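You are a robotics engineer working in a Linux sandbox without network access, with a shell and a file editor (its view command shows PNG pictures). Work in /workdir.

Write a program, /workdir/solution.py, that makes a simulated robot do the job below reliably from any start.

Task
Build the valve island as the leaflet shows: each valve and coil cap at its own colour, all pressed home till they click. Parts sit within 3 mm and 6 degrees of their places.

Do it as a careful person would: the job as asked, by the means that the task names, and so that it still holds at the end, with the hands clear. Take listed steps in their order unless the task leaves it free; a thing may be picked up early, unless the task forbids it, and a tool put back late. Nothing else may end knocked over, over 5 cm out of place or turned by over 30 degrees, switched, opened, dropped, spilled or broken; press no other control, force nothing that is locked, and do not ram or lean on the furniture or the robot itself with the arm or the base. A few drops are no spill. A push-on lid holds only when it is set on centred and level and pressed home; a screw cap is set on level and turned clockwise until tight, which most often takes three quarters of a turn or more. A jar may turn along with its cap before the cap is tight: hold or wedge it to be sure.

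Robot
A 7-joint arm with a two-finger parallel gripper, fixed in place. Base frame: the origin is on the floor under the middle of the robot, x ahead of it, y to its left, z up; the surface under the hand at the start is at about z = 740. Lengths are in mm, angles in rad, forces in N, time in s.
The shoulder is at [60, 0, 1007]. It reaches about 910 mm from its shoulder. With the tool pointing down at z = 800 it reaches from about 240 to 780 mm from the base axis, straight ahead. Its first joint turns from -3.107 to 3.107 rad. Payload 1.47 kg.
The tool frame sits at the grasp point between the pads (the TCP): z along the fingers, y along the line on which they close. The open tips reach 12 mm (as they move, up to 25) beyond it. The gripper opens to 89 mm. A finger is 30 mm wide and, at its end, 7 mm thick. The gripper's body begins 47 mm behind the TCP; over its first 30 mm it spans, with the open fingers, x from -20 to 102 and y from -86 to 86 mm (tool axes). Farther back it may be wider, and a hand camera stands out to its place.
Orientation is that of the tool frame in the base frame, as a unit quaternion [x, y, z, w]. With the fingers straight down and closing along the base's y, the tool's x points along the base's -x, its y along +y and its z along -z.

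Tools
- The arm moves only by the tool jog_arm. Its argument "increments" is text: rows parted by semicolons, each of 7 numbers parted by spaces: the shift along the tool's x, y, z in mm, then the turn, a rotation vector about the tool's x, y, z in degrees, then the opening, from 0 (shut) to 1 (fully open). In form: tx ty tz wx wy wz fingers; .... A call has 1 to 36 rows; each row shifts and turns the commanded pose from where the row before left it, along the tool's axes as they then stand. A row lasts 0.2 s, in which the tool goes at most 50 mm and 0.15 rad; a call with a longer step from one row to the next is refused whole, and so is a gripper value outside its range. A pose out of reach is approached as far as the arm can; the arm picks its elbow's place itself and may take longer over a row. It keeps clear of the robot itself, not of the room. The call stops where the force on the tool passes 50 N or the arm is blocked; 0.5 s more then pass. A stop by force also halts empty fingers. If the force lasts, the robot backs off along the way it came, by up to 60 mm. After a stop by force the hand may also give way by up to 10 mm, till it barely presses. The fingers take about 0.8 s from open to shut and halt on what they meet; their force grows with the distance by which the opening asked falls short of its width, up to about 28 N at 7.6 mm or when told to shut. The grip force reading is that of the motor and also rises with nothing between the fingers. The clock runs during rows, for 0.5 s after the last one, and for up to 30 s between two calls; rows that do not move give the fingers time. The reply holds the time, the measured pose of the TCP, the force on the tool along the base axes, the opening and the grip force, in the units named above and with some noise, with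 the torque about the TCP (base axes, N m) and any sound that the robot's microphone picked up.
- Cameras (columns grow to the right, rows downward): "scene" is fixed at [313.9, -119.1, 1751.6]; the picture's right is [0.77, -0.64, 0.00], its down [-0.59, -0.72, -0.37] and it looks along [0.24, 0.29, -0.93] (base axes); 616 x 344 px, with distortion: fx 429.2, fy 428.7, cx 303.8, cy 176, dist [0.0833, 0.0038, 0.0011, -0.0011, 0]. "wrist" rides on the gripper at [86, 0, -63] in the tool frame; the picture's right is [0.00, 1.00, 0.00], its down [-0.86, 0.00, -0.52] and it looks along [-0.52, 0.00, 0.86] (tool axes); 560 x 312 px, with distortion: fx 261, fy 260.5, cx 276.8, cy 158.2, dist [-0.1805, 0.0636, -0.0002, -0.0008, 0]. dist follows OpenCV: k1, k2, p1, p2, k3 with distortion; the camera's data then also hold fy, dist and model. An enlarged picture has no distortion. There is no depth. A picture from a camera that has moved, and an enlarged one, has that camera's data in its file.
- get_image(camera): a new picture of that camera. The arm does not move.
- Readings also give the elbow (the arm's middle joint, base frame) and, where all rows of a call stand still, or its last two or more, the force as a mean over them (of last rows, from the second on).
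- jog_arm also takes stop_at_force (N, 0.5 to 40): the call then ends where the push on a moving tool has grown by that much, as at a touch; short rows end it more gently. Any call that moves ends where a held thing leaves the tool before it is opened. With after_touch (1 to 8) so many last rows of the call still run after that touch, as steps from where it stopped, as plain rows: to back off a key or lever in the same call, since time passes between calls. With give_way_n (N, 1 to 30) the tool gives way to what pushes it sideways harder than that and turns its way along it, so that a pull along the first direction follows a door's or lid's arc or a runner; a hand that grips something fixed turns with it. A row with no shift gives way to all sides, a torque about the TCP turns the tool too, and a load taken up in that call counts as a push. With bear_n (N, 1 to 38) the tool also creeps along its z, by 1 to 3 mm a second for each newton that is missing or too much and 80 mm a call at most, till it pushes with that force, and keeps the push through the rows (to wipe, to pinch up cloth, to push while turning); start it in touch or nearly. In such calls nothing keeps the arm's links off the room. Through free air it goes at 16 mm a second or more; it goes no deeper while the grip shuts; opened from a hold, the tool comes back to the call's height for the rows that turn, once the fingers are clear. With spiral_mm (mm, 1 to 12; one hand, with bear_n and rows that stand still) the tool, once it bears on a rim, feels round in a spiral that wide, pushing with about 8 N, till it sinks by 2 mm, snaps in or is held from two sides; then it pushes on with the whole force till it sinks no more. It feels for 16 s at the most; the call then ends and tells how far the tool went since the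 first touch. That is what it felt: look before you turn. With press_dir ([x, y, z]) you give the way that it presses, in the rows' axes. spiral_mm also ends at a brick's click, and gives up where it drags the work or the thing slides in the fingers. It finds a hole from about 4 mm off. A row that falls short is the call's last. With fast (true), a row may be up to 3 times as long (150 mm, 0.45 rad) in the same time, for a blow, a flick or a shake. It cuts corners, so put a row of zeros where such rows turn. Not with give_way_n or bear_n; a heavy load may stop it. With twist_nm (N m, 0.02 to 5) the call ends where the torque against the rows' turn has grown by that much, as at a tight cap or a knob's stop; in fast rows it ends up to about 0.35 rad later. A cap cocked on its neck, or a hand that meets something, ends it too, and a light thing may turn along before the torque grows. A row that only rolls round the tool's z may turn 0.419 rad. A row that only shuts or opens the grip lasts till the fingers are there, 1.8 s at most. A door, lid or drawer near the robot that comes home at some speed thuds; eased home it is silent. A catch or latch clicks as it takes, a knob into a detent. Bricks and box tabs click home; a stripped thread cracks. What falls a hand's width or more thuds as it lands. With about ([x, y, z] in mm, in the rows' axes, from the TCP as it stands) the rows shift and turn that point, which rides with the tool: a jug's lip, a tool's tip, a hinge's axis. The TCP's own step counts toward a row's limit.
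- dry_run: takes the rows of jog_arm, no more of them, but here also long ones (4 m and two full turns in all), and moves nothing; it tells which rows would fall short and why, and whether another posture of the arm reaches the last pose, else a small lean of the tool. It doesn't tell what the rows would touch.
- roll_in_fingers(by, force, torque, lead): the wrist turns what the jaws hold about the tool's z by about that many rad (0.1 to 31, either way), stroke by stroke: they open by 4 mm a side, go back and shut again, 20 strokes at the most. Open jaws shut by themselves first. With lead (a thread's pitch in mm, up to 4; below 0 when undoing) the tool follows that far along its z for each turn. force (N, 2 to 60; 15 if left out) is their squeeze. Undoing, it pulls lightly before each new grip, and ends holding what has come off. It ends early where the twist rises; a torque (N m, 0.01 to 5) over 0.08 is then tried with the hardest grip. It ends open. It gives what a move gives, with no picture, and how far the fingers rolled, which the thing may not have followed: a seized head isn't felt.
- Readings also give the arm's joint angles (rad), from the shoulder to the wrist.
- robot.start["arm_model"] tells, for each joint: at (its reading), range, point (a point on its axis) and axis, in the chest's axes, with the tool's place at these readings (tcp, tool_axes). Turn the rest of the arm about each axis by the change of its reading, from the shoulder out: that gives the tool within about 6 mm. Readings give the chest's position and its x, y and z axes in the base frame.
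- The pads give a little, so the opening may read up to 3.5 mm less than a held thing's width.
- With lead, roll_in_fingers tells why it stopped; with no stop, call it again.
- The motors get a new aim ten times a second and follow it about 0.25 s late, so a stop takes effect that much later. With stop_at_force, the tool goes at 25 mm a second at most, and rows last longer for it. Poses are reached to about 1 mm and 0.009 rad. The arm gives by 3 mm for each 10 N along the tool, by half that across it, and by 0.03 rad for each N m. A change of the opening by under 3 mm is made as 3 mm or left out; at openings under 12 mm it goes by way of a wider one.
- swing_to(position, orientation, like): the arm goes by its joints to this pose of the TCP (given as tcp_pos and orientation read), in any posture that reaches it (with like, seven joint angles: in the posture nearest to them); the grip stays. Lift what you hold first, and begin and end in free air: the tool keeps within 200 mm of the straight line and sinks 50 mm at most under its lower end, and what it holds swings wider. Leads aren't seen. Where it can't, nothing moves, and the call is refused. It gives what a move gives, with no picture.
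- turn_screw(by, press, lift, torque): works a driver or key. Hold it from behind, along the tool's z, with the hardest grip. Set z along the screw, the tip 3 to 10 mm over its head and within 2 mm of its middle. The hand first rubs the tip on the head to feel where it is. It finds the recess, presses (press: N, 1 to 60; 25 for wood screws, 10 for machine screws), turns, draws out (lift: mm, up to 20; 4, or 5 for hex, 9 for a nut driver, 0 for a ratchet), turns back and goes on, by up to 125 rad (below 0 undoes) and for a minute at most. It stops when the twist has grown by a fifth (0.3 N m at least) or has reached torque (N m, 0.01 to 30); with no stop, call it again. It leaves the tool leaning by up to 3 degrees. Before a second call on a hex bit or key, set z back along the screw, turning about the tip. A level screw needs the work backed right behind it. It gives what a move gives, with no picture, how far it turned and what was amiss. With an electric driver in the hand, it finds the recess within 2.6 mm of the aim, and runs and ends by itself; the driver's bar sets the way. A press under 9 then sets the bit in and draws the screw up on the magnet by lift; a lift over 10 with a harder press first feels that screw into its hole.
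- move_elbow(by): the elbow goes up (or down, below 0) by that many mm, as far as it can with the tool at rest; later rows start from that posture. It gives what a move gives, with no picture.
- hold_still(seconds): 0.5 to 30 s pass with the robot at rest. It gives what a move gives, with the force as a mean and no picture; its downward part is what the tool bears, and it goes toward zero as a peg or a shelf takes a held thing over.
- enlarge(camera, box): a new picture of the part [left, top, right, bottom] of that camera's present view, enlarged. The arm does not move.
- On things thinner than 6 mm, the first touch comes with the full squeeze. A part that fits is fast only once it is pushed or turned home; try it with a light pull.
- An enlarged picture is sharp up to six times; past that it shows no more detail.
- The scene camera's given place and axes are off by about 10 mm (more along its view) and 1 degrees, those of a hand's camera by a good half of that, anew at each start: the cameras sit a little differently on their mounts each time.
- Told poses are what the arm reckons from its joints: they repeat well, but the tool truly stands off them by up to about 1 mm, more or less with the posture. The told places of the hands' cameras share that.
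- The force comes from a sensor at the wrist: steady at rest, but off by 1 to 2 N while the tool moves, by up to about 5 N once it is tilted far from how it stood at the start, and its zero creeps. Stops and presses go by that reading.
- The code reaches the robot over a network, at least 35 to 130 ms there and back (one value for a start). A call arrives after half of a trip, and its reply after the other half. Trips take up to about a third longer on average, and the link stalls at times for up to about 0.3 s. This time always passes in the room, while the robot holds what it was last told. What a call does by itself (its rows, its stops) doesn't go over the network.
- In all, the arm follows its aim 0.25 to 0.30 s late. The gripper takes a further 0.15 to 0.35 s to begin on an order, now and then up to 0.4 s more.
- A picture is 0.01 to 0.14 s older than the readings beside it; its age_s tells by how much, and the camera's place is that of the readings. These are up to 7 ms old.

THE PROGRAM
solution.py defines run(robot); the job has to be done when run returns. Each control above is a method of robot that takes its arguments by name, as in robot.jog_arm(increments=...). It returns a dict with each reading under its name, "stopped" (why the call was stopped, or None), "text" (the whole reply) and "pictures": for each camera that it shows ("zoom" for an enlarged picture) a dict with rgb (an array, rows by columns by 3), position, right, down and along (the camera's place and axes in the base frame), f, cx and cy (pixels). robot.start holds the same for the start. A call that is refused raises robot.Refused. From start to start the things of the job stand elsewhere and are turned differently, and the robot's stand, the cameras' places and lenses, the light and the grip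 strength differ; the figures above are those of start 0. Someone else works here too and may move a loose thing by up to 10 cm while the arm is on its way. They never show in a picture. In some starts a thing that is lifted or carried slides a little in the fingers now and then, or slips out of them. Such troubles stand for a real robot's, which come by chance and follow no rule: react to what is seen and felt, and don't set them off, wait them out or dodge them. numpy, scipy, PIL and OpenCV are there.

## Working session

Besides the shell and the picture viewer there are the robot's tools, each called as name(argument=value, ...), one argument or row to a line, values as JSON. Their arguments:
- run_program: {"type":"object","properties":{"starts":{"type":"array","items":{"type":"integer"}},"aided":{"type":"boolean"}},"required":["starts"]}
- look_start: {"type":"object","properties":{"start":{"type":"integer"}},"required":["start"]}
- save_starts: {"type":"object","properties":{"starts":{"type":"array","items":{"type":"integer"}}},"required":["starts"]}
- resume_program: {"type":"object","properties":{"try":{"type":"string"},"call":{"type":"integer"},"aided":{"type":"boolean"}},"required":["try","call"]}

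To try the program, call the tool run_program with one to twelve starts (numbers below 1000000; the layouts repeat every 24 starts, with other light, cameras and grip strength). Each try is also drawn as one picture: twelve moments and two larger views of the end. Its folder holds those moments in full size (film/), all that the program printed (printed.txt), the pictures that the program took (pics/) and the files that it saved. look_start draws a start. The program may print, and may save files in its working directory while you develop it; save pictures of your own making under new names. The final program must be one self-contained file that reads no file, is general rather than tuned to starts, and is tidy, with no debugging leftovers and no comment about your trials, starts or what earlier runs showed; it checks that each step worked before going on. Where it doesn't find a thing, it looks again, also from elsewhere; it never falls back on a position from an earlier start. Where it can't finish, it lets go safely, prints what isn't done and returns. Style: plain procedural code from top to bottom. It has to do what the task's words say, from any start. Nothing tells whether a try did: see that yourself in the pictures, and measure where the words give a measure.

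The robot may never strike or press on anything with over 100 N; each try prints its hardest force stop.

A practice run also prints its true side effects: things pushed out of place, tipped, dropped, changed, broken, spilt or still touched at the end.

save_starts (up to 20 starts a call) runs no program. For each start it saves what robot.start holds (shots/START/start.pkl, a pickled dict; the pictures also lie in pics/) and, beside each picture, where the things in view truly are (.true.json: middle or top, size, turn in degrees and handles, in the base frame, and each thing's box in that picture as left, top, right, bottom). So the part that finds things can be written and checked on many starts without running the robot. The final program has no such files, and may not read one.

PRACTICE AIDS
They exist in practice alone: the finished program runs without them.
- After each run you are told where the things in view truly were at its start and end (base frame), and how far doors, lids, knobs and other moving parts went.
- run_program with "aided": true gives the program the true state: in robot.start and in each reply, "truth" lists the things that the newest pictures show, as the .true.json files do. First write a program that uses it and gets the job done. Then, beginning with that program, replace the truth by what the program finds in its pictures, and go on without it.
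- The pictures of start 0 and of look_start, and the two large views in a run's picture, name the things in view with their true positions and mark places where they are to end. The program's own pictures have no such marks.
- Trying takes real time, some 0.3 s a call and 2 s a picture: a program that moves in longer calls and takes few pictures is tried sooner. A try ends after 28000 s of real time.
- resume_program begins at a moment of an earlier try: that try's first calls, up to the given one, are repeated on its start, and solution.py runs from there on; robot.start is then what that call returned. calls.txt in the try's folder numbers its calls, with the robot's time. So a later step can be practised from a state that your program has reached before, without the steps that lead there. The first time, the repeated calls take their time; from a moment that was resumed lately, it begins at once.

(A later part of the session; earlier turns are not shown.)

```bash
cd /workdir && wc -l src/* dev_main.py && cat src/10_base.py src/15_solids.py src/20_kit.py
```

```text
   83 src/10_base.py
   77 src/15_solids.py
   69 src/20_kit.py
   51 src/30_arm.py
  106 src/35_room.py
  108 src/40_move.py
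  207 src/45_camera.py
  110 src/48_paint.py
   58 src/50_fit.py
   81 src/55_table.py
  186 src/60_search.py
  132 src/70_plan.py
  254 src/80_handle.py
   78 src/90_main.py
   73 dev_main.py
 1673 total
from contextlib import suppress
from functools import cache
from types import SimpleNamespace as Bag

import cv2
import numpy as np
from scipy import ndimage
from scipy.optimize import least_squares
from scipy.spatial import ConvexHull
from scipy.spatial.transform import Rotation

X, Y, Z = np.eye(3)


class Stuck(Exception):
    """A step that did not work out; the caller tries it another way or gives up."""


# ---------------------------------------------------------------- poses (4 x 4 matrices, mm)

def unit(v):
    v = np.asarray(v, float)
    return v / np.maximum(np.linalg.norm(v, axis=-1, keepdims=True), 1e-9)


def pose(rotation=np.eye(3), place=(0, 0, 0)):
    """One pose, or a stack of them, from rotation matrices and places."""
    rotation, place = np.asarray(rotation, float), np.asarray(place, float)
    out = np.zeros(np.broadcast_shapes(rotation.shape[:-2], place.shape[:-1]) + (4, 4))
    out[..., :3, :3], out[..., :3, 3], out[..., 3, 3] = rotation, place, 1
    return out


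def turn(axis, degrees):
    return Rotation.from_rotvec(np.radians(degrees)[..., None] * unit(axis)).as_matrix()


def inverse(p):
    back = np.swapaxes(p[..., :3, :3], -1, -2)
    return pose(back, -(back @ p[..., :3, 3:])[..., 0])


def carry(p, points):
    """Points given in the frame of p (or of each p of a stack), in the outer frame."""
    points = np.asarray(points, float)
    if points.ndim == 1:
        return p[..., :3, :3] @ points + p[..., :3, 3]
    return points @ np.swapaxes(p[..., :3, :3], -1, -2) + p[..., None, :3, 3]


def shifted(p, shift):
    return pose(p[..., :3, :3], p[..., :3, 3] + shift)


def nudged(p, step):
    """p shifted by step[:3] and turned by the rotation vector step[3:], both in its own axes."""
    return p @ pose(Rotation.from_rotvec(step[3:]).as_matrix(), step[:3])


def step_between(a, b):
    """The step with which nudged() takes a to b."""
    d = inverse(a) @ b
    return np.r_[d[:3, 3], Rotation.from_matrix(d[:3, :3]).as_rotvec()]


def frame_along(z, x):
    """The rotation with this z axis whose x axis lies nearest to x."""
    z = unit(z)
    y = unit(np.cross(z, x))
    return np.stack([np.cross(y, z), y, np.broadcast_to(z, y.shape)], axis=-1)


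def heading(degrees):
    angle = np.radians(degrees)
    return np.stack([np.cos(angle), np.sin(angle), 0 * angle], axis=-1)


def bearing_of(vector):
    return np.degrees(np.arctan2(vector[..., 1], vector[..., 0]))


def grid(*axes):
    return np.stack(np.meshgrid(*axes, indexing="ij"), axis=-1).reshape(-1, len(axes)).astype(float)


# ---------------------------------------------------------------- shapes, as unions of convex solids

def solid(corners, material):
    hull = ConvexHull(corners)
    return Bag(corners=hull.points[hull.vertices], hull=hull, material=material,
               planes=np.unique(hull.equations.round(5), axis=0))


def block(material, xs, ys, zs):
    return solid(grid(xs, ys, zs), material)


def lathe(material, profile, place=(0, 0, 0), axis=Z, sides=20):
    """A round (or, with six sides, hexagonal) solid from (height, diameter) pairs along an axis."""
    rim = heading(np.arange(sides) * 360 / sides + 90) / 2 * (1.008 if sides > 6 else 1)
    corners = np.concatenate([rim * diameter + Z * height for height, diameter in profile])
    return solid(carry(pose(frame_along(axis, X), place), corners), material)


def depth_inside(body, points):
    return -(points @ body.planes[:, :3].T + body.planes[:, 3]).max(-1)


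def shape(solids, spacing):
    """Solids with points spread over their edges and their faces, about spacing apart."""
    edges, faces = [], []
    for index, body in enumerate(solids):
        hull, normals = body.hull, body.hull.equations[:, :3]
        for f, (triangle, neighbours) in enumerate(zip(hull.simplices, hull.neighbors)):
            for k, g in enumerate(neighbours):
                if g > f and normals[f] @ normals[g] < 0.9999:
                    a, b = hull.points[np.delete(triangle, k)]
                    length = np.linalg.norm(b - a)
                    count = int(np.ceil(length / spacing))
                    edges += [[*(a + (b - a) * (i + 0.5) / count), *unit(b - a), *normals[f], *normals[g],
                               length / count, index] for i in range(count)]
        a, b, c = hull.points[hull.simplices].transpose(1, 0, 2)
        areas = np.cumsum(np.linalg.norm(np.cross(b - a, c - a), axis=1) / 2)
        count = int(np.ceil(areas[-1] / (2 * spacing) ** 2)) + 8
        order = np.arange(count) + 0.5
        f = np.searchsorted(areas, order / count * areas[-1])
        s, t = np.sqrt(order * 0.7548777 % 1)[:, None], (order * 0.5698403 % 1)[:, None]
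        points = a[f] + s * (b[f] - a[f] + t * (c[f] - b[f]))
        faces += list(np.c_[points, normals[f], np.full(count, areas[-1] / count), np.full(count, index)])

    def exposed(rows, outward):
        probes = rows[:, :3] + 0.02 * outward
        return rows[np.max([depth_inside(body, probes) for body in solids], axis=0) < 0]

    edges, faces = np.array(edges), np.array(faces)
    edges, faces = exposed(edges, edges[:, 6:9] + edges[:, 9:12]), exposed(faces, faces[:, 3:6])
    corners = np.concatenate([body.corners for body in solids])
    return Bag(solids=solids, corners=corners, middle=(corners.min(0) + corners.max(0)) / 2,
               radius=np.linalg.norm(corners - (corners.min(0) + corners.max(0)) / 2, axis=1).max(),
               edges=Bag(at=edges[:, :3], along=edges[:, 3:6], sides=edges[:, 6:12].reshape(-1, 2, 3),
                         length=edges[:, 12], solid=edges[:, 13].astype(int)),
               faces=Bag(at=faces[:, :3], normal=faces[:, 3:6], area=faces[:, 6], solid=faces[:, 7].astype(int)))


def ray_span(body, origins, directions):
    """Where rays enter and leave a solid, in multiples of their directions (enter > leave: they miss)."""
    height = origins @ body.planes[:, :3].T + body.planes[:, 3]
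    rate = directions @ body.planes[:, :3].T + 1e-9
    t = -height / rate
    return np.where(rate < 0, t, -np.inf).max(-1), np.where(rate > 0, t, np.inf).min(-1)


def hidden(solids, points, eye):
    """Which of the points are hidden from the eye by one of the solids."""
    toward = unit(eye - points)
    out = np.zeros(len(points), bool)
    for body in solids:
        enter, leave = ray_span(body, points, toward)
        out |= leave > np.maximum(enter, 0) + 0.04
    return out


# ---------------------------------------------------------------- the kit, as drawn in the leaflet
# The manifold's frame: origin on its top face, x to the right, y to the back, z up.
# A part's frame lies likewise when it is seated, with its origin on the face that it sits on.

NOMINAL_TABLE = 740.0
MANIFOLD_HEIGHT = 32.0
STATIONS = {"green": -66.0, "blue": -22.0, "red": 22.0, "yellow": 66.0}
HOLES = np.array([(x, y, 0) for x in STATIONS.values() for y in (-16, 16)]
                 + [(-112, 0, 0), (108, -17, 0), (108, 17, 0)], float)


def peg(diameter, y=0):
    return lathe("brass", [(-9, diameter - 2), (-8, diameter), (1, diameter)], (0, y, 0))


def hole(diameter, z, outward, place=(0, 0, 0)):
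    return lathe("hole", [(z - outward, diameter), (z + outward * 0.1, diameter)], place)


def manifold_solids():
    stickers = [block(colour, (x - 20, x + 20), ys, zs) for colour, x in STATIONS.items()
                for ys, zs in (((-47, -34), (-30, -27.9)), ((-32.1, -31), (-19, -3)))]
    screws = [lathe("steel", [(-30, 9), (-24, 9)], place) for place in grid((-120, 114), (-40, 40), (0,))]
    holes = [hole(diameter, 0, 1, place) for place, diameter in zip(HOLES, [6.5, 10.5] * 4 + [10.5, 8.5, 8.5])]
    return [block("alloy", (-132, 126), (-32, 32), (-31, 0)), block("board", (-132, 126), (-48, 48), (-32, -28)),
            *stickers, *screws, *holes]


def board_solids():
    """The board with rails for the valves, and the one with pins for coils and caps."""
    def posts(diameter, height, places):
        return [lathe("white", [(1, diameter), (height, diameter)], (x, y, 0)) for x, y in places]

    plate = block("board", (-76, 76), (-122, 122), (0, 9))
    rails = [block("white", (x - 3, x + 3), (y - 24, y + 24), (1, 20))
             for x, y in grid((-45.5, -26.5, 26.5, 45.5), (12, -78))]
    return ([plate, *rails, *posts(21, 21, [(0, 94)])],
            [plate, *posts(7.5, 18, grid((-36, 36), (30, 92))), *posts(19, 21, [(0, -90), (50, -90)]),
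             *posts(5, 15, [(-50, -32), (0, -32), (50, -32), (-50, -90)])])


def valve_solids(colour):
    return [block(colour, (-11.9, 11.9), (-26.8, 26.8), (0.2, 27.9)), peg(5.5, -16), peg(9.4, 16),
            lathe("steel", [(26, 8.4), (54.2, 8.4)], (0, 10, 0)),
            lathe("steel", [(54, 6.2), (62.2, 6.2), (63, 4.6)], (0, 10, 0)),
            lathe("brass", [(26, 12.7), (32, 12.7)], (0, -18, 0), sides=6),
            lathe("navy", [(26, 9), (36, 9)], (0, -18, 0)), block("label", (-10, 10), (-26.9, -26), (15, 24))]


def coil_solids():
    blades = [block("steel", (x - 2.3, x + 2.3), (13, 19.5), (z - 0.4, z + 0.4)) for x, z in ((0, 19), (-6, 10), (6, 10))]
    return [block("black", (-12, 12), (-14, 14), (0, 26)), hole(9.6, 26, 1), hole(9.6, 0, -1), *blades,
            block("label", (-10, 10), (-14.1, -13), (9.3, 19))]


def cap_solids(colour):
    return [lathe(colour, [(0, 18.8), (11, 18.8), (14, 15.6)]), hole(6.5, 0, -1)]


def silencer_solids():
    return [peg(8), lathe("brass", [(0, 17.3), (7, 17.3)], sides=6), lathe("bronze", [(6, 14.8), (26, 12), (27, 10)])]


def elbow_solids():
    return [peg(10), lathe("brass", [(0, 19.6), (6, 19.6)], sides=6), lathe("black", [(5, 16), (26, 16), (28, 12)]),
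            lathe("black", [(0, 13.3), (20.5, 13.3)], (0, 0, 19.5), -Y),
            lathe("navy", [(10, 12), (23, 12)], (0, 0, 19.5), -Y)]
```

```bash
cd /workdir && cat src/30_arm.py src/35_room.py src/40_move.py
```

```text
# ---------------------------------------------------------------- the arm's kinematics

def read_arm(start):
    model = start["arm_model"]
    chest = pose(np.array(start["chest axes"]).T, start["chest position"])
    axes = unit(np.array(model["axis"]) @ chest[:3, :3].T)
    tool = pose(Rotation.from_matrix(np.array(model["tool_axes"]).T).as_matrix(), model["tcp"])
    return Bag(at=np.array(model["at"]), limits=np.array(model["range"]), axes=axes,
               points=carry(chest, model["point"]), tool=chest @ tool,
               cross=np.array([np.cross(np.eye(3), axis) for axis in axes]))


def arm_frames(arm, joints):
    """A point on each joint, its axis and the tool's pose, for a stack of postures."""
    rotation, place = np.tile(np.eye(3), (len(joints), 1, 1)), np.zeros((len(joints), 3))
    points, axes = [], []
    for j, cross in enumerate(arm.cross):
        points.append(rotation @ arm.points[j] + place)
        axes.append(rotation @ arm.axes[j])
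        angle = (joints[:, j] - arm.at[j])[:, None, None]
        rotation = rotation @ (np.eye(3) + np.sin(angle) * cross + (1 - np.cos(angle)) * (cross @ cross))
        place = points[-1] - rotation @ arm.points[j]
    return np.stack(points, 1), np.stack(axes, 1), pose(rotation, place) @ arm.tool


def solve_joints(arm, goals, joints, swivel=None, rounds=30):
    """Postures for a stack of tool poses, begun from the given ones, and which of them are good.

    A good posture reaches its pose, is neither stretched out nor leaning back, and has room in every joint.
    With swivel, the third joint is drawn toward that angle, which sets the elbow's place.
    """
    joints = np.array(np.broadcast_to(joints, (len(goals), 7)))
    for step in range(rounds):
        points, axes, tool = arm_frames(arm, joints)
        twist = Rotation.from_matrix(goals[:, :3, :3] @ np.swapaxes(tool[:, :3, :3], 1, 2)).as_rotvec()
        error = np.c_[(goals[:, :3, 3] - tool[:, :3, 3]) / 300, twist]
        rates = np.concatenate([np.cross(axes, tool[:, None, :3, 3] - points) / 300, axes], axis=2)
        pull = np.zeros_like(joints)
        if swivel is not None and step < rounds - 4:
            pull[:, 2] = 0.6 * (swivel - joints[:, 2])
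        square = np.swapaxes(rates, 1, 2) @ rates
        wanted = error - (pull[:, None] @ rates)[:, 0]
        change = pull + (rates @ np.linalg.solve(square + 0.002 * np.eye(6), wanted[..., None]))[..., 0]
        joints += change / np.maximum(1, np.abs(change).max(1, keepdims=True) / 0.5)
        joints[:, 1::2] = np.clip(joints[:, 1::2], *arm.limits[1::2].T)
    joints[:, ::2] = (joints[:, ::2] + np.pi) % (2 * np.pi) - np.pi
    room = np.minimum(joints - arm.limits[:, 0], arm.limits[:, 1] - joints).min(1)
    good = (np.abs(error).max(1) < 0.002) & (room > 0.15) & (np.linalg.eigvalsh(square)[:, 0] > 0.008)
    return joints, good & (joints[:, 1] > -0.7)


# ---------------------------------------------------------------- the hand's shape and the room around it

FULL_GAP = 88.8
CLEARANCES = (0, 1, 4, 8, 18, 70)
BARE, TIGHT, ROOMY, BODY, SWING, LINK = range(6)
MAP_CORNER, MAP_SIZE = np.array([-520, -330]), np.array([1160, 640])
SKY = 2000.0
SWING_FLOOR = 60.0


def tip_reach(gap):
    """How far the fingertips stand beyond the TCP. The fingers swing on parallel links."""
    return np.sqrt(55 ** 2 - (gap / 2 - 9) ** 2) - 30.0


@cache
def hand_shape(shut, opened):
    """The hand in the tool's frame, with all that its fingers sweep between two gaps."""
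    def slab(side, *outline):
        return solid([(s * x, side * y, z) for x, y, z in outline for s in (-1, 1)], "hand")

    inner, outer, tip, back = shut / 2, opened / 2, tip_reach(shut), tip_reach(opened) - 38
    fingers = [slab(side, (15, inner, tip), (15, outer + 7, tip), (15, inner, back), (15, outer + 7, back),
                    (9, outer + 13, tip - 9), (9, outer + 18, back)) for side in (-1, 1)]
    links = [slab(side, (14, inner + 2, back), (14, outer + 18, back), (15, outer + 50, back - 24),
                  (15, outer + 50, back - 42), (15, 12, -50), (15, 45, -95))
             for side in (-1, 1)]
    body = [solid([*grid((-22, 22), (-46, 46), (-47,)), *grid((-35, 35), (-50, 50), (-90, -155))], "hand"),
            block("hand", (-55, -30), (-17, 17), (-125, -80)),
            block("hand", (72, 104), (-24, 24), (-100, -61)),
            solid([*grid((72, 104), (-14, 14), (-98,)), *grid((30,), (-14, 14), (-110, -155))], "hand"),
            lathe("hand", [(-155, 90), (-225, 90)], sides=8)]
    fine, rough = shape(fingers, 2.4), shape(links + body, 7)
    fine, rough = [np.concatenate([s.corners, s.edges.at, s.faces.at]) for s in (fine, rough)]
    return Bag(fingers=fingers + links, solids=fingers + links + body, points=np.concatenate([fine, rough]),
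               levels=np.repeat([TIGHT, BODY], [len(fine), len(rough)]))


def footprint(corners, size):
    """The cells of a map that a convex set of corners (given in cells) covers."""
    outline = cv2.convexHull(np.round(corners[:, 1::-1] * 16).astype(np.int32))
    return cv2.fillConvexPoly(np.zeros(size, np.uint8), outline, 1, shift=4)


def height_map(job, things):
    """The heights of things (solids and their pose) in the manifold's frame, in cells of 1 mm."""
    heights = np.full(MAP_SIZE, -MANIFOLD_HEIGHT, np.float32)
    for solids, placed in things:
        to_map = shifted(inverse(job.manifold) @ placed, [*-MAP_CORNER, 0])
        for body in solids:
            corners = carry(to_map, body.corners)
            low, high = np.clip([corners.min(0)[:2], corners.max(0)[:2] + 2], 0, MAP_SIZE).astype(int)
            cells = grid(*map(range, low, high), [0])
            enter, leave = ray_span(body, carry(inverse(to_map), cells), to_map[2, :3])
            window = heights[low[0]:high[0], low[1]:high[1]]
            np.maximum(window, np.where(enter < leave, leave, -np.inf).reshape(window.shape), out=window)
    return heights


def as_room(job, layers):
    return Bag(layers=np.array(layers, np.float32), to_cells=shifted(inverse(job.manifold), [*(0.5 - MAP_CORNER), 0]))


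def make_room(job, heights):
    """A height map, grown by each of the clearances."""
    layers, grown = [], 0
    for clearance in CLEARANCES:
        while grown < clearance:
            step = clearance - grown if clearance - grown > 20 else min(5, clearance - grown)
            form = cv2.MORPH_RECT if step > 20 else cv2.MORPH_ELLIPSE
            heights, grown = cv2.dilate(heights, cv2.getStructuringElement(form, (2 * step + 1,) * 2)), grown + step
        layers.append(heights + clearance)
    layers[SWING] = np.maximum(layers[SWING], SWING_FLOOR)
    return as_room(job, layers)


def placed_parts(job, without=None):
    return [(part.kind.solids, part.pose) for part in job.parts if part.pose is not None and part is not without]


def room_of(job, things):
    """The room with its fixtures, all that is foreign, and these things."""
    return make_room(job, np.maximum(job.standing, height_map(job, things)))


def intrusion(room, poses, points, levels):
    """For each pose, how far it has to rise till all its points are clear (below 0: they are)."""
    frames = (room.to_cells @ poses)[:, :3].astype(np.float32)
    points = np.c_[points, np.ones(len(points))].astype(np.float32)
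    out = np.zeros(len(frames))
    for first in range(0, len(frames), 400):
        x, y, z = np.swapaxes(frames[first:first + 400], 0, 1) @ points.T
        x, y = (np.clip(v, 0, size - 1).astype(np.int32) for v, size in zip((x, y), MAP_SIZE))
        out[first:first + 400] = (room.layers.take((levels * MAP_SIZE[0] + x) * MAP_SIZE[1] + y) - z).max(1)
    return out


def arm_intrusion(job, room, joints):
    """How far the forearm and the wrist come too near to the room, for a stack of postures."""
    points, _, _ = arm_frames(job.arm, joints)
    elbow, wrist, flange = points[:, 3], points[:, 5], points[:, 6]
    along = [elbow + share * (wrist - elbow) for share in np.linspace(0, 1, 6)] + [flange]
    places = pose(place=np.stack(along, 1).reshape(-1, 3))
    return intrusion(room, places, np.zeros((1, 3)), LINK).reshape(len(joints), -1).max(1)


# ---------------------------------------------------------------- moving

def note(job, reply):
    """Takes in the readings of a reply."""
    job.tool = pose(Rotation.from_quat(reply["orientation"]).as_matrix(), reply["tcp_pos"])
    job.joints = np.array(reply["joint angles"])
    job.gap, job.reply = reply["finger_gap"], reply
    job.clicks += "snap" in reply["text"] or "click" in reply["text"]
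    return reply


def jog(job, steps, **options):
    rows = [[*step[:3], *np.degrees(step[3:]), job.opening] for step in steps]
    text = ";".join(" ".join(f"{value:.4f}" for value in row) for row in rows)
    return note(job, job.robot.jog_arm(increments=text, **options))


def set_gap(job, gap):
    job.opening = float(np.clip(gap / FULL_GAP, 0, 1))
    jog(job, np.zeros((1, 6)))


def glide(job, goal, guard=None, row=30.0):
    """Straight on from the commanded pose to goal. False if a touch of guard newtons ended it early."""
    start, whole = job.aim, step_between(job.aim, goal)
    length = np.linalg.norm(whole[:3])
    count = int(np.clip(max(length / row, np.linalg.norm(whole[3:]) / 0.1) + 1, 1, 36))
    way = [nudged(start, whole * share) for share in np.linspace(0, 1, count + 1)]
    options = {"stop_at_force": guard} if guard else {}
    stopped = jog(job, [step_between(a, b) for a, b in zip(way, way[1:])], **options)["stopped"]
    share = step_between(start, job.tool)[:3] @ whole[:3] / max(length, 1) ** 2 if stopped else 1
    job.aim = nudged(start, whole * share)
    return not stopped


def postures(job, room, goals):
    """For each tool pose the best posture that keeps off the room, and its cost (inf: there is none)."""
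    joints, costs = np.zeros((len(goals), 7)), np.full(len(goals), np.inf)
    bearing = np.arctan2(goals[:, 1, 3], goals[:, 0, 3])
    for swivel in (0, 0.7, -0.7):
        open_ = np.flatnonzero(np.isinf(costs))
        if len(open_):
            seeds = np.tile([0, 0.3, swivel, 1.6, 0, 1.2, 0], (len(open_), 1))
            seeds[:, 0] = bearing[open_] - 0.7 * swivel
            seeds[:, 6] = bearing[open_] - np.arctan2(goals[open_, 0, 1], -goals[open_, 1, 1])
            joints[open_], good = solve_joints(job.arm, goals[open_], seeds, swivel)
            if room is not None:
                good &= arm_intrusion(job, room, joints[open_]) < 0
            costs[open_[good]] = 0.5 * abs(swivel) + 0.02 * (joints[open_[good]][:, [4, 6]] ** 2).sum(1)
    return joints, costs


def outline_points(job):
    """Points on the hand and on what it holds, in the tool's frame."""
    gap = round(job.gap / 4) * 4
    points = hand_shape(gap, gap).points
    return points if job.held is None else np.concatenate([points, carry(job.in_hand, job.held.kind.rough.faces.at)])


def way_is_free(job, start, end):
    """Whether a swing keeps off the room; if it begins too near, it must lead away."""
    joints = np.linspace(start, end, int(np.abs(end - start).max() / 0.025) + 2)
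    hand = intrusion(job.room, arm_frames(job.arm, joints)[2], outline_points(job), SWING)
    lifts = np.array([hand, arm_intrusion(job, job.room, joints)])
    return (lifts < np.maximum(np.minimum.accumulate(lifts, axis=1), 0) + 3).all() and lifts[:, -1].max() < 3


def swing(job, joints, goal=None):
    """Along the straight way in joint space to a posture; in halves where the way is long or strays far."""
    way = arm_frames(job.arm, np.linspace(job.joints, joints, 15))[2]
    places, goal = way[:, :3, 3], way[-1] if goal is None else goal
    stray = np.linalg.norm(places - np.linspace(places[0], places[-1], 15), axis=1).max()
    sag = min(places[0, 2], places[-1, 2]) - places[:, 2].min()
    if stray > 130 or sag > 30 or np.abs(joints - job.joints).max() > 2.8:
        swing(job, (job.joints + joints) / 2)
    try:
        reply = job.robot.swing_to(position=goal[:3, 3].tolist(), like=joints.tolist(),
                                   orientation=Rotation.from_matrix(goal[:3, :3]).as_quat().tolist())
    except job.robot.Refused as refusal:
        DEBUG('refused', job.joints, joints)
        raise Stuck(f"a swing was refused: {refusal}")
    job.aim = goal
    if note(job, reply)["stopped"]:
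        job.aim = job.tool
        raise Stuck(f"a swing was stopped: {reply['stopped']}")


def travel(job, goal, joints):
    """Through free air to a tool pose, by the lowest way that keeps off the room."""
    def detours(tool, posture):
        inward = -unit(tool[:3, 3] * [1, 1, 0]) * max(0, np.linalg.norm(tool[:2, 3]) - 450)
        poses = shifted(tool, np.array([50 * Z, 110 * Z, 60 * Z + inward / 2, 180 * Z + inward]))
        found, good = solve_joints(job.arm, poses, posture)
        return [(0, [])] + [(k + 1, [found[k]]) for k in np.flatnonzero(good)]

    (joints,), (good,) = solve_joints(job.arm, goal[None], joints)
    if not good:
        raise Stuck("the pose is out of reach")
    ways = [(a + b, [job.joints, *first, *last, joints])
            for a, first in detours(job.tool, job.joints) for b, last in detours(goal, joints)]
    for _, way in sorted(ways, key=lambda entry: entry[0]):
        if all(way_is_free(job, a, b) for a, b in zip(way, way[1:])):
            for posture in way[1:-1]:
                swing(job, posture)
            return swing(job, joints, goal)
    raise Stuck("no free way leads there")
```

```bash
cd /workdir && cat src/45_camera.py src/48_paint.py src/50_fit.py
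```

```text
# ---------------------------------------------------------------- the wrist camera

def told_pose(picture):
    axes = np.array([picture["right"], picture["down"], picture["along"]]).T
    return pose(Rotation.from_matrix(axes).as_matrix(), picture["position"])


def project(view, points):
    seen = carry(inverse(view.pose), points)
    return seen[..., :2] / np.maximum(seen[..., 2:], 1e-3) * view.f + view.centre


def on_level(view, pixels, level):
    """Where the rays through these pixels meet a height."""
    rays = np.c_[(pixels - view.centre) / view.f, np.ones(len(pixels))] @ view.pose[:3, :3].T
    return view.pose[:3, 3] + rays * ((level - view.pose[2, 3]) / rays[:, 2:])


def sample(image, pixels, outside=0):
    """The image at these pixels (rows of columns of x, y), interpolated."""
    return cv2.remap(image, np.asarray(pixels, np.float32), None, cv2.INTER_LINEAR, borderValue=(outside,) * 4)


def photograph(job, box):
    """An enlarged picture, free of distortion, of a part of the wrist camera's view."""
    picture = job.robot.enlarge(camera="wrist", box=[int(round(b)) for b in box])["pictures"]["zoom"]
    told = told_pose(picture)
    return Bag(rgb=picture["rgb"], f=picture["f"], centre=np.array([picture["cx"], picture["cy"]]), told=told,
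               pose=told @ job.lens.error, tool=job.tool, gap=job.gap)


def photograph_of(job, point, radius):
    lens = job.lens
    seen = carry(inverse(job.tool @ lens.mount @ lens.error), point)
    centre = cv2.projectPoints(seen[None], np.zeros(3), np.zeros(3), lens.matrix, lens.distortion)[0].ravel()
    half = lens.size * np.clip(radius / seen[2] * lens.matrix[0, 0] / lens.size[1], 1 / 12, 1 / 2)
    centre = np.clip(centre, half, lens.size - half)
    return photograph(job, [*(centre - half), *(centre + half)])


def poses_to_look(job, eye, point, downs):
    """Tool poses that put the camera at eye, aimed at point, with the picture's down toward these headings."""
    along = point - eye
    camera = pose(frame_along(along, np.cross(heading(downs), along)), eye)
    return camera @ inverse(job.lens.mount @ job.lens.error)


def look_from(job, eye, point, downs):
    """Brings the camera to eye, in the first of the turns that can be reached."""
    goals = poses_to_look(job, eye, point, np.array(downs, float))
    joints, costs = postures(job, job.room, goals)
    clear = intrusion(job.room, goals, outline_points(job), SWING) < 0
    for k in np.flatnonzero(clear & np.isfinite(costs))[:2]:
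        with suppress(Stuck):
            travel(job, goals[k], joints[k])
            return True
    return False


# ---------------------------------------------------------------- finding the manifold

def dark_spots(view, size):
    """The middles of round dark spots up to this many pixels across."""
    grey = cv2.GaussianBlur(cv2.cvtColor(view.rgb, cv2.COLOR_RGB2GRAY).astype(np.float32), (0, 0), 0.7)
    around = cv2.morphologyEx(grey, cv2.MORPH_CLOSE, cv2.getStructuringElement(cv2.MORPH_ELLIPSE, (size | 1,) * 2))
    _, labels, boxes, centres = cv2.connectedComponentsWithStats((grey < 0.6 * around).astype(np.uint8))
    spots = []
    for k, (left, top, width, height, area) in list(enumerate(boxes))[1:]:
        if area >= 5 and min(left, top, grey.shape[1] - left - width, grey.shape[0] - top - height) > 0:
            pixels = np.argwhere(labels[top:top + height, left:left + width] == k)
            spread = np.linalg.eigvalsh(np.cov(pixels.T, bias=True) + np.eye(2) / 12)
            if spread[0] > 0.25 * spread[1] and area > 0.93 * 4 * np.pi * np.sqrt(spread.prod()):
                spots.append(centres[k])
    return np.reshape(spots, (-1, 2))


def match_holes(view):
    """The manifold's pose if its pattern of holes shows in the view, else None."""
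    level = NOMINAL_TABLE + MANIFOLD_HEIGHT
    spots = dark_spots(view, int(16 * view.f / (view.pose[2, 3] - level)))
    seen, pattern = on_level(view, spots, level) @ [1, 1j, 0], HOLES @ [1, 1j, 0]
    best, found = 8.5, None
    for a, b in np.argwhere(np.abs(np.abs(seen[:, None] - seen) / 88 - 1) < 0.1):
        scale = (seen[b] - seen[a]) / 88
        for origin in seen[a] - pattern[:4] * scale:
            misses = np.abs((origin + pattern * scale)[:, None] - seen).min(1)
            score = np.maximum(0, 1 - (misses / 5) ** 2).sum()
            if score > best:
                best, found = score, pose(turn(Z, np.degrees(np.angle(scale))), (origin.real, origin.imag, level))
    return found


def find_manifold(job):
    """Looks round the table from high up and close to the robot."""
    for reach, bearing in grid((570, 660, 440), (0, -35, -65, 30, 60, -95)):
        eye, point = heading(bearing) * 520 + Z * (NOMINAL_TABLE + 390), heading(bearing) * reach + Z * NOMINAL_TABLE
        goals = poses_to_look(job, eye, point, np.array([bearing + 180]))
        joints, costs = postures(job, None, goals)
        with suppress(Stuck):
            if np.isinf(costs[0]):
                continue
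            swing(job, joints[0], goals[0])
            job.manifold = match_holes(photograph(job, job.lens.size[[0, 1, 0, 1]] * [0.12, 0, 0.88, 0.76]))
            if job.manifold is not None:
                return
    raise Stuck("the manifold is nowhere in sight")


def calibrate(job, views, height):
    """Fits the camera's true place on the hand and the manifold's pose to the holes in these views."""
    def unpack(x):
        rise = x[8] if height is None else height - job.manifold[2, 3]
        return nudged(job.lens.error, x[:6]), nudged(job.manifold, np.r_[x[6:8], rise, 0, 0, x[9]])

    def misses(x):
        error, manifold = unpack(x)
        out = [x[:3] / 30, x[3:6] / 0.05, x[8:9] / 50]
        for view, holes, pixels in pairs:
            view.pose = view.told @ error
            size = np.linalg.norm(view.pose[:3, 3] - manifold[:3, 3]) / view.f
            out.append((project(view, carry(manifold, holes)) - pixels).ravel() * size)
        return np.concatenate(out)

    spots = [dark_spots(v, int(18 * v.f / np.linalg.norm(v.pose[:3, 3] - job.manifold[:3, 3]))) for v in views]
    x = np.zeros(10)
    for leeway in (35, 3):
        pairs, (error, manifold) = [], unpack(x)
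        for view, pixels in zip(views, spots):
            view.pose = view.told @ error
            apart = on_level(view, pixels, manifold[2, 3]) - carry(manifold, HOLES)[:, None]
            shifts = apart[np.linalg.norm(apart, axis=2) < leeway]
            if len(shifts):
                gaps = np.linalg.norm(apart - shifts[:, None, None], axis=3)
                gaps = gaps[np.argmin(np.minimum(gaps.min(2), 10).sum(1))]
                near = gaps.min(1) < min(8, leeway)
                if near.sum() >= 6:
                    pairs.append((view, HOLES[near], pixels[gaps.argmin(1)[near]]))
        if len(pairs) < 5:
            raise Stuck("the manifold's holes show in too few pictures")
        x = least_squares(misses, x, loss="soft_l1", f_scale=0.3, x_scale="jac").x
    DEBUG('cal', x.round(4).tolist(), [len(p[1]) for p in pairs], misses(x)[6:].std().round(3))
    job.lens.error, job.manifold = unpack(x)


def feel_height(job):
    """The height at which the shut fingertips meet the manifold's top, or None."""
    set_gap(job, 0)
    goals = job.manifold @ pose(frame_along(-Z, heading(np.array([90, 45, 135]))), Z * (tip_reach(0) + 90))
    joints, costs = postures(job, job.room, goals)
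    travel(job, goals[costs.argmin()], joints[costs.argmin()])
    above = job.aim
    touched = glide(job, shifted(above, -80 * Z), guard=5) and not glide(job, shifted(above, -98 * Z), guard=2, row=1.5)
    height = job.tool[2, 3] - tip_reach(0)
    DEBUG('touch', touched, height, job.manifold[2, 3], job.reply['contact_force'])
    glide(job, above)
    return height if touched and abs(height - job.manifold[2, 3]) < 4 else None


def stations_over(job, shift):
    """Takes the camera high over the work place, to one station after the other."""
    front = bearing_of(-job.manifold[:3, 1])
    back_row, front_row = [(x, 40, 0) for x in (260, 110, -60, -220)], [(x, -140, -100) for x in (-220, -60, 110, 260)]
    for x, y, ahead in back_row + front_row:
        eye = carry(job.manifold, np.array([x, y, 370]) + shift)
        if look_from(job, eye, eye + job.manifold[:3, :3] @ [0, ahead, -400], front + np.array([0, 25, -25, 50, -50])):
            yield


def quarters(job):
    corners = grid((0, 0.46), (0, 0.46))
    return [photograph(job, np.r_[corner, corner + 0.54] * job.lens.size[[0, 1, 0, 1]]) for corner in corners]


def first_look(job):
    """Pictures of the whole work place, from the free space over the manifold; they also calibrate the camera."""
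    x, y = np.indices(MAP_SIZE) + MAP_CORNER[:, None, None]
    unknown = np.select([x < -355, (x > 420) | (y > 165)], [SKY, 260], 45)
    job.room = make_room(job, unknown.astype(np.float32))
    front = bearing_of(-job.manifold[:3, 1])
    middle, close_ups, tiles = job.manifold[:3, 3], [], []
    for eye, down in (((0, 50, 230), 0), ((-120, -10, 210), 80), ((0, -150, 250), 0), ((120, -10, 210), -80)):
        if look_from(job, carry(job.manifold, eye), middle, front + down + np.array([0, 25, -25])):
            close_ups.append(photograph_of(job, middle, 90))
    for _ in stations_over(job, 0):
        close_ups.append(photograph_of(job, middle, 100))
        tiles += quarters(job)
    job.cal = close_ups
    calibrate(job, close_ups, None)
    calibrate(job, close_ups, feel_height(job))
    for view in tiles:
        view.pose = view.told @ job.lens.error
    return tiles


def begin(robot):
    """The job's state at the start."""
    job = Bag(robot=robot, arm=read_arm(robot.start), clicks=0, held=None, in_hand=None, parts=[], failures=[],
              opening=1.0, random=np.random.default_rng(0))
    note(job, robot.start)
    job.aim = job.tool
    picture = robot.start["pictures"]["wrist"]
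    matrix = np.array([[picture["f"], 0, picture["cx"]], [0, picture["fy"], picture["cy"]], [0, 0, 1]])
    job.lens = Bag(matrix=matrix, distortion=np.array(picture["dist"], float), error=np.eye(4),
                   size=np.array(picture["rgb"].shape[1::-1], float), mount=inverse(job.tool) @ told_pose(picture))
    return job


# ---------------------------------------------------------------- colours, and what a picture should show

# Each material shows in three tones, from shaded to lit. A tone is red, green and blue (on a scale where the
# table is TABLE_COLOUR), then the spread of its lightness and of its tint, in bins.
TABLE_COLOUR, BOARD_COLOUR = (80, 100, 93), (70, 67, 73)
TONES = {
    "table": ((52, 64, 58, 2.3, 1.5), (74, 93, 85, 1.2, 0.8), (80, 100, 93, 1.0, 0.6)),
    "board": ((34, 32, 32, 2.7, 2.7), (54, 51, 54, 1.5, 1.0), (70, 67, 73, 1.0, 0.7)),
    "alloy": ((59, 58, 53, 2.0, 5.0), (132, 125, 119, 1.6, 1.0), (232, 235, 251, 1.8, 1.6)),
    "white": ((55, 52, 49, 2.4, 1.8), (107, 104, 102, 1.7, 0.7), (185, 182, 182, 1.0, 0.7)),
    "label": ((53, 54, 49, 2.4, 1.8), (64, 63, 52, 2.1, 6.0), (90, 89, 88, 2.6, 1.2)),
    "steel": ((87, 86, 74, 2.0, 6.0), (144, 142, 136, 1.3, 1.0), (148, 150, 156, 3.5, 1.3)),
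    "brass": ((60, 54, 32, 1.8, 4.1), (110, 93, 58, 1.6, 1.1), (160, 150, 122, 2.2, 2.5)),
    "bronze": ((58, 47, 28, 2.1, 2.3), (87, 67, 42, 1.5, 1.0), (112, 84, 52, 1.0, 0.6)),
    "black": ((13, 13, 11, 2.1, 3.4), (38, 39, 37, 1.2, 1.9), (61, 61, 63, 1.5, 0.9)),
    "hole": ((3, 2, 2, 1.1, 2.4), (7, 8, 6, 1.8, 2.8), (16, 16, 15, 3.9, 2.0)),
    "navy": ((22, 28, 54, 2.4, 1.7), (46, 47, 64, 2.4, 4.2), (40, 48, 90, 1.8, 1.5)),
    "green": ((22, 52, 28, 2.2, 1.1), (62, 105, 74, 3.0, 1.6), (44, 98, 59, 1.2, 0.8)),
    "blue": ((19, 29, 52, 2.2, 2.3), (40, 65, 125, 1.3, 0.7), (61, 83, 142, 1.7, 1.3)),
    "red": ((70, 22, 18, 2.1, 2.5), (137, 42, 36, 1.2, 0.9), (141, 61, 60, 1.6, 1.7)),
    "yellow": ((72, 62, 21, 2.0, 1.9), (158, 134, 40, 1.3, 0.6), (183, 159, 72, 1.6, 1.3)),
    "hand": ((23, 24, 22, 1.7, 1.7), (32, 33, 32, 1.3, 1.3), (75, 84, 80, 2.4, 2.8))}
MATERIALS = list(TONES)
FOREIGN = len(MATERIALS)
BINS = (24, 40, 40)


def tint(colours):
    """Red and blue against green; it hardly changes with the shade."""
    log = np.log(np.asarray(colours, np.float32) + 8)
    return log[..., ::2] - log[..., 1:2]


def colour_coordinates(colours):
    tints = np.arcsinh(tint(colours) / 0.15) * 6.3 + 20
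    return np.log(np.mean(colours, axis=-1) / 8 + 1) * 6.6, tints[..., 0], tints[..., 1]


@cache
def likelihoods():
    """The log of the chance of each bin of colours, for each material and then for foreign things of any colour."""
    bins, tables = grid(*map(range, BINS)) + 0.5, np.zeros((len(TONES), np.prod(BINS)))
    for table, tones in zip(tables, TONES.values()):
        for *colour, light, hue in tones:
            bell = np.exp(-0.5 * (((bins - colour_coordinates(colour)) / [light, hue, hue]) ** 2).sum(1))
            table += bell / bell.sum() / len(tones)
    tables = np.r_[tables, 0.3 * tables.max(0, keepdims=True)]
    return np.log(tables + 0.03 * (tables.mean(0) + 1 / len(bins))).astype(np.float32)


def develop(job, view):
    """Evens out a picture's colour cast and exposure, by the table and the boards in it, and finds its edges."""
    colours = cv2.GaussianBlur(view.rgb.astype(np.float32), (0, 0), 0.7) * job.balance.astype(np.float32)
    few, ratios = colours[::4, ::4].reshape(-1, 3), [np.ones(50)]
    for colour in (TABLE_COLOUR, BOARD_COLOUR):
        ratios.append(colour[1] / few[np.linalg.norm(tint(few) - tint(colour), axis=1) < 0.04, 1])
    colours *= np.median(np.concatenate(ratios))
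    smooth = cv2.GaussianBlur(colours / 100, (0, 0), 0.7)
    gx, gy = cv2.Sobel(smooth, -1, 1, 0, scale=1 / 8), cv2.Sobel(smooth, -1, 0, 1, scale=1 / 8)
    view.edges = np.dstack([(gx * gx - gy * gy).mean(2), (2 * gx * gy).mean(2)])
    view.bins = np.ravel_multi_index([v.astype(int) for v in colour_coordinates(colours)], BINS, "clip").astype(np.int32)
    view.colours = colours
    return view


def window_of(view, points):
    pixels = project(view, points)
    (left, top), (right, bottom) = np.clip([pixels.min(0), pixels.max(0) + 2], 0, view.bins.shape[::-1]).astype(int)
    return np.s_[top:bottom, left:right]


def paint(view, solids, placed, nearness, materials):
    """Draws solids into two layers over a view: one holds 1 / depth, the other the material's index."""
    to_own = inverse(placed) @ view.pose
    for body in solids:
        rows, columns = window = window_of(view, carry(placed, body.corners))
        heights = body.planes[:, :3] @ to_own[:3, 3] + body.planes[:, 3]
        if nearness[window].size and heights.max() > 0:
            a, b, c = (-body.planes[:, :3] @ to_own[:3, :3] / heights[:, None]).T[..., None, None].astype(np.float32)
            x, y = (((np.r_[span] - centre) / view.f).astype(np.float32) for span, centre in zip((columns, rows), view.centre))
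            crossings = a * x + (b * y[:, None] + c)
            enter, leave = crossings[heights > 0].min(0), crossings[heights < 0].max(0, initial=0)
            hit = (enter > leave) & (enter > nearness[window])
            nearness[window][hit], materials[window][hit] = enter[hit], MATERIALS.index(body.material)


def imagine(job, view, things):
    """Notes with a view how near the known things and the fingers are, and how well they explain its colours."""
    lens = np.array([[view.f, 0, view.centre[0]], [0, view.f, view.centre[1]], [0, 0, 1]])
    table = inverse(view.pose) @ job.manifold @ pose(place=(*MAP_CORNER, -MANIFOLD_HEIGHT))
    own = cv2.warpPerspective(np.uint8(~job.foreign), lens @ table[:3, [1, 0, 3]], view.bins.shape[::-1])
    view.materials = np.where(own, MATERIALS.index("table"), FOREIGN).astype(np.uint8)
    view.nearness = np.zeros(view.bins.shape, np.float32)
    view.nearness[[0, -1]] = view.nearness[:, [0, -1]] = 1
    gap = round(view.gap)
    add_to(view, [(hand_shape(gap, gap).fingers, view.tool), *job.fixtures, *things])


def add_to(view, things):
    for solids, placed in things:
        paint(view, solids, placed, view.nearness, view.materials)
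    view.explained = likelihoods()[view.materials, view.bins]


def gain(view, material, where):
    """How much better than the imagined scene a material explains some pixels (indices into the flat picture)."""
    table = likelihoods()
    return np.clip(table.take(material * table.shape[1] + view.bins.take(where)) - view.explained.take(where), -2, 3)


# ---------------------------------------------------------------- fitting a shape to the edges in pictures

def seen_edges(form, placed, view):
    """The edge points of a shape that the camera can see."""
    edges, eye = form.edges, carry(inverse(placed), view.pose[:3, 3])
    facing = np.einsum("nk,nsk->ns", eye - edges.at, edges.sides) > 0
    sharp = (edges.sides[:, 0] * edges.sides[:, 1]).sum(1) < 0.9
    k = np.flatnonzero((facing[:, 0] != facing[:, 1]) | (facing.all(1) & sharp))
    k = k[~hidden(form.solids, edges.at[k], eye)]
    return k[in_sight(view, carry(placed, edges.at[k]))]


def in_sight(view, points):
    """Which of the points lie in the picture, and not behind what is known to be there."""
    depth = carry(inverse(view.pose), points)[:, 2]
    return sample(view.nearness, project(view, points)[None], outside=1)[0] * (depth - 2) < 1 if len(depth) else depth > 0


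def edge_matches(form, placed, view, k, reach):
    """For edge points: how far off (in pixels) the picture's edge lies, its weight, and how the pose moves it."""
    to_camera, at = inverse(view.pose) @ placed, form.edges.at[k]
    pixels = project(view, carry(placed, at))
    tangent = project(view, carry(placed, at + form.edges.along[k])) - pixels
    normal = unit(tangent[:, ::-1] * [1, -1])
    steps = np.arange(-reach, reach + 1)
    field = sample(view.edges, pixels[:, None] + steps[:, None] * normal[:, None])
    nx, ny = normal[:, :1], normal[:, 1:]
    strength = np.sqrt(np.maximum(0, field[..., 0] * (nx * nx - ny * ny) + field[..., 1] * 2 * nx * ny))
    peak = (strength[:, 1:-1] >= strength[:, :-2]) & (strength[:, 1:-1] > strength[:, 2:])
    merit = peak * (strength / (strength + 0.03) * np.exp(-2 * (steps / reach) ** 2))[:, 1:-1]
    best = merit.argmax(1) + 1
    before, top, after = (strength[np.arange(len(k)), best + d] for d in (-1, 0, 1))
    offset = steps[best] + np.clip(0.5 * (after - before) / np.maximum(2 * top - before - after, 1e-6), -0.5, 0.5)
    seen = carry(to_camera, at)
    rate = np.c_[normal * view.f, -((pixels - view.centre) * normal).sum(1)] / seen[:, 2:] @ to_camera[:3, :3]
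    length = np.linalg.norm(tangent, axis=1) * form.edges.length[k]
    return Bag(offset=offset, merit=merit.max(1), length=length, normal=normal, rates=np.c_[rate, np.cross(at, rate)])


def fit_edges(form, placed, views, reaches, stiffness=np.diag([1e-3] * 3 + [1] * 3)):
    """Moves a shape till its edges lie on those in the pictures, looking so many mm wide in each round."""
    start, seen = placed, None
    for count, reach in enumerate(reaches):
        seen = seen if count % 3 else [seen_edges(form, placed, view) for view in views]
        matrix = stiffness.astype(float)
        pull = matrix @ step_between(placed, start)
        for view, k in zip(views, seen):
            if len(k):
                scale = np.linalg.norm(view.pose[:3, 3] - placed[:3, 3]) / view.f
                pixels = max(3, int(reach / scale))
                m = edge_matches(form, placed, view, k, pixels)
                weights = m.merit * m.length * scale ** 3 / (1 + (3 * m.offset / pixels) ** 2)
                matrix += m.rates.T @ (m.rates * weights[:, None])
                pull += m.rates.T @ (weights * m.offset)
        placed = nudged(placed, np.linalg.solve(matrix, pull))
    return placed
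```

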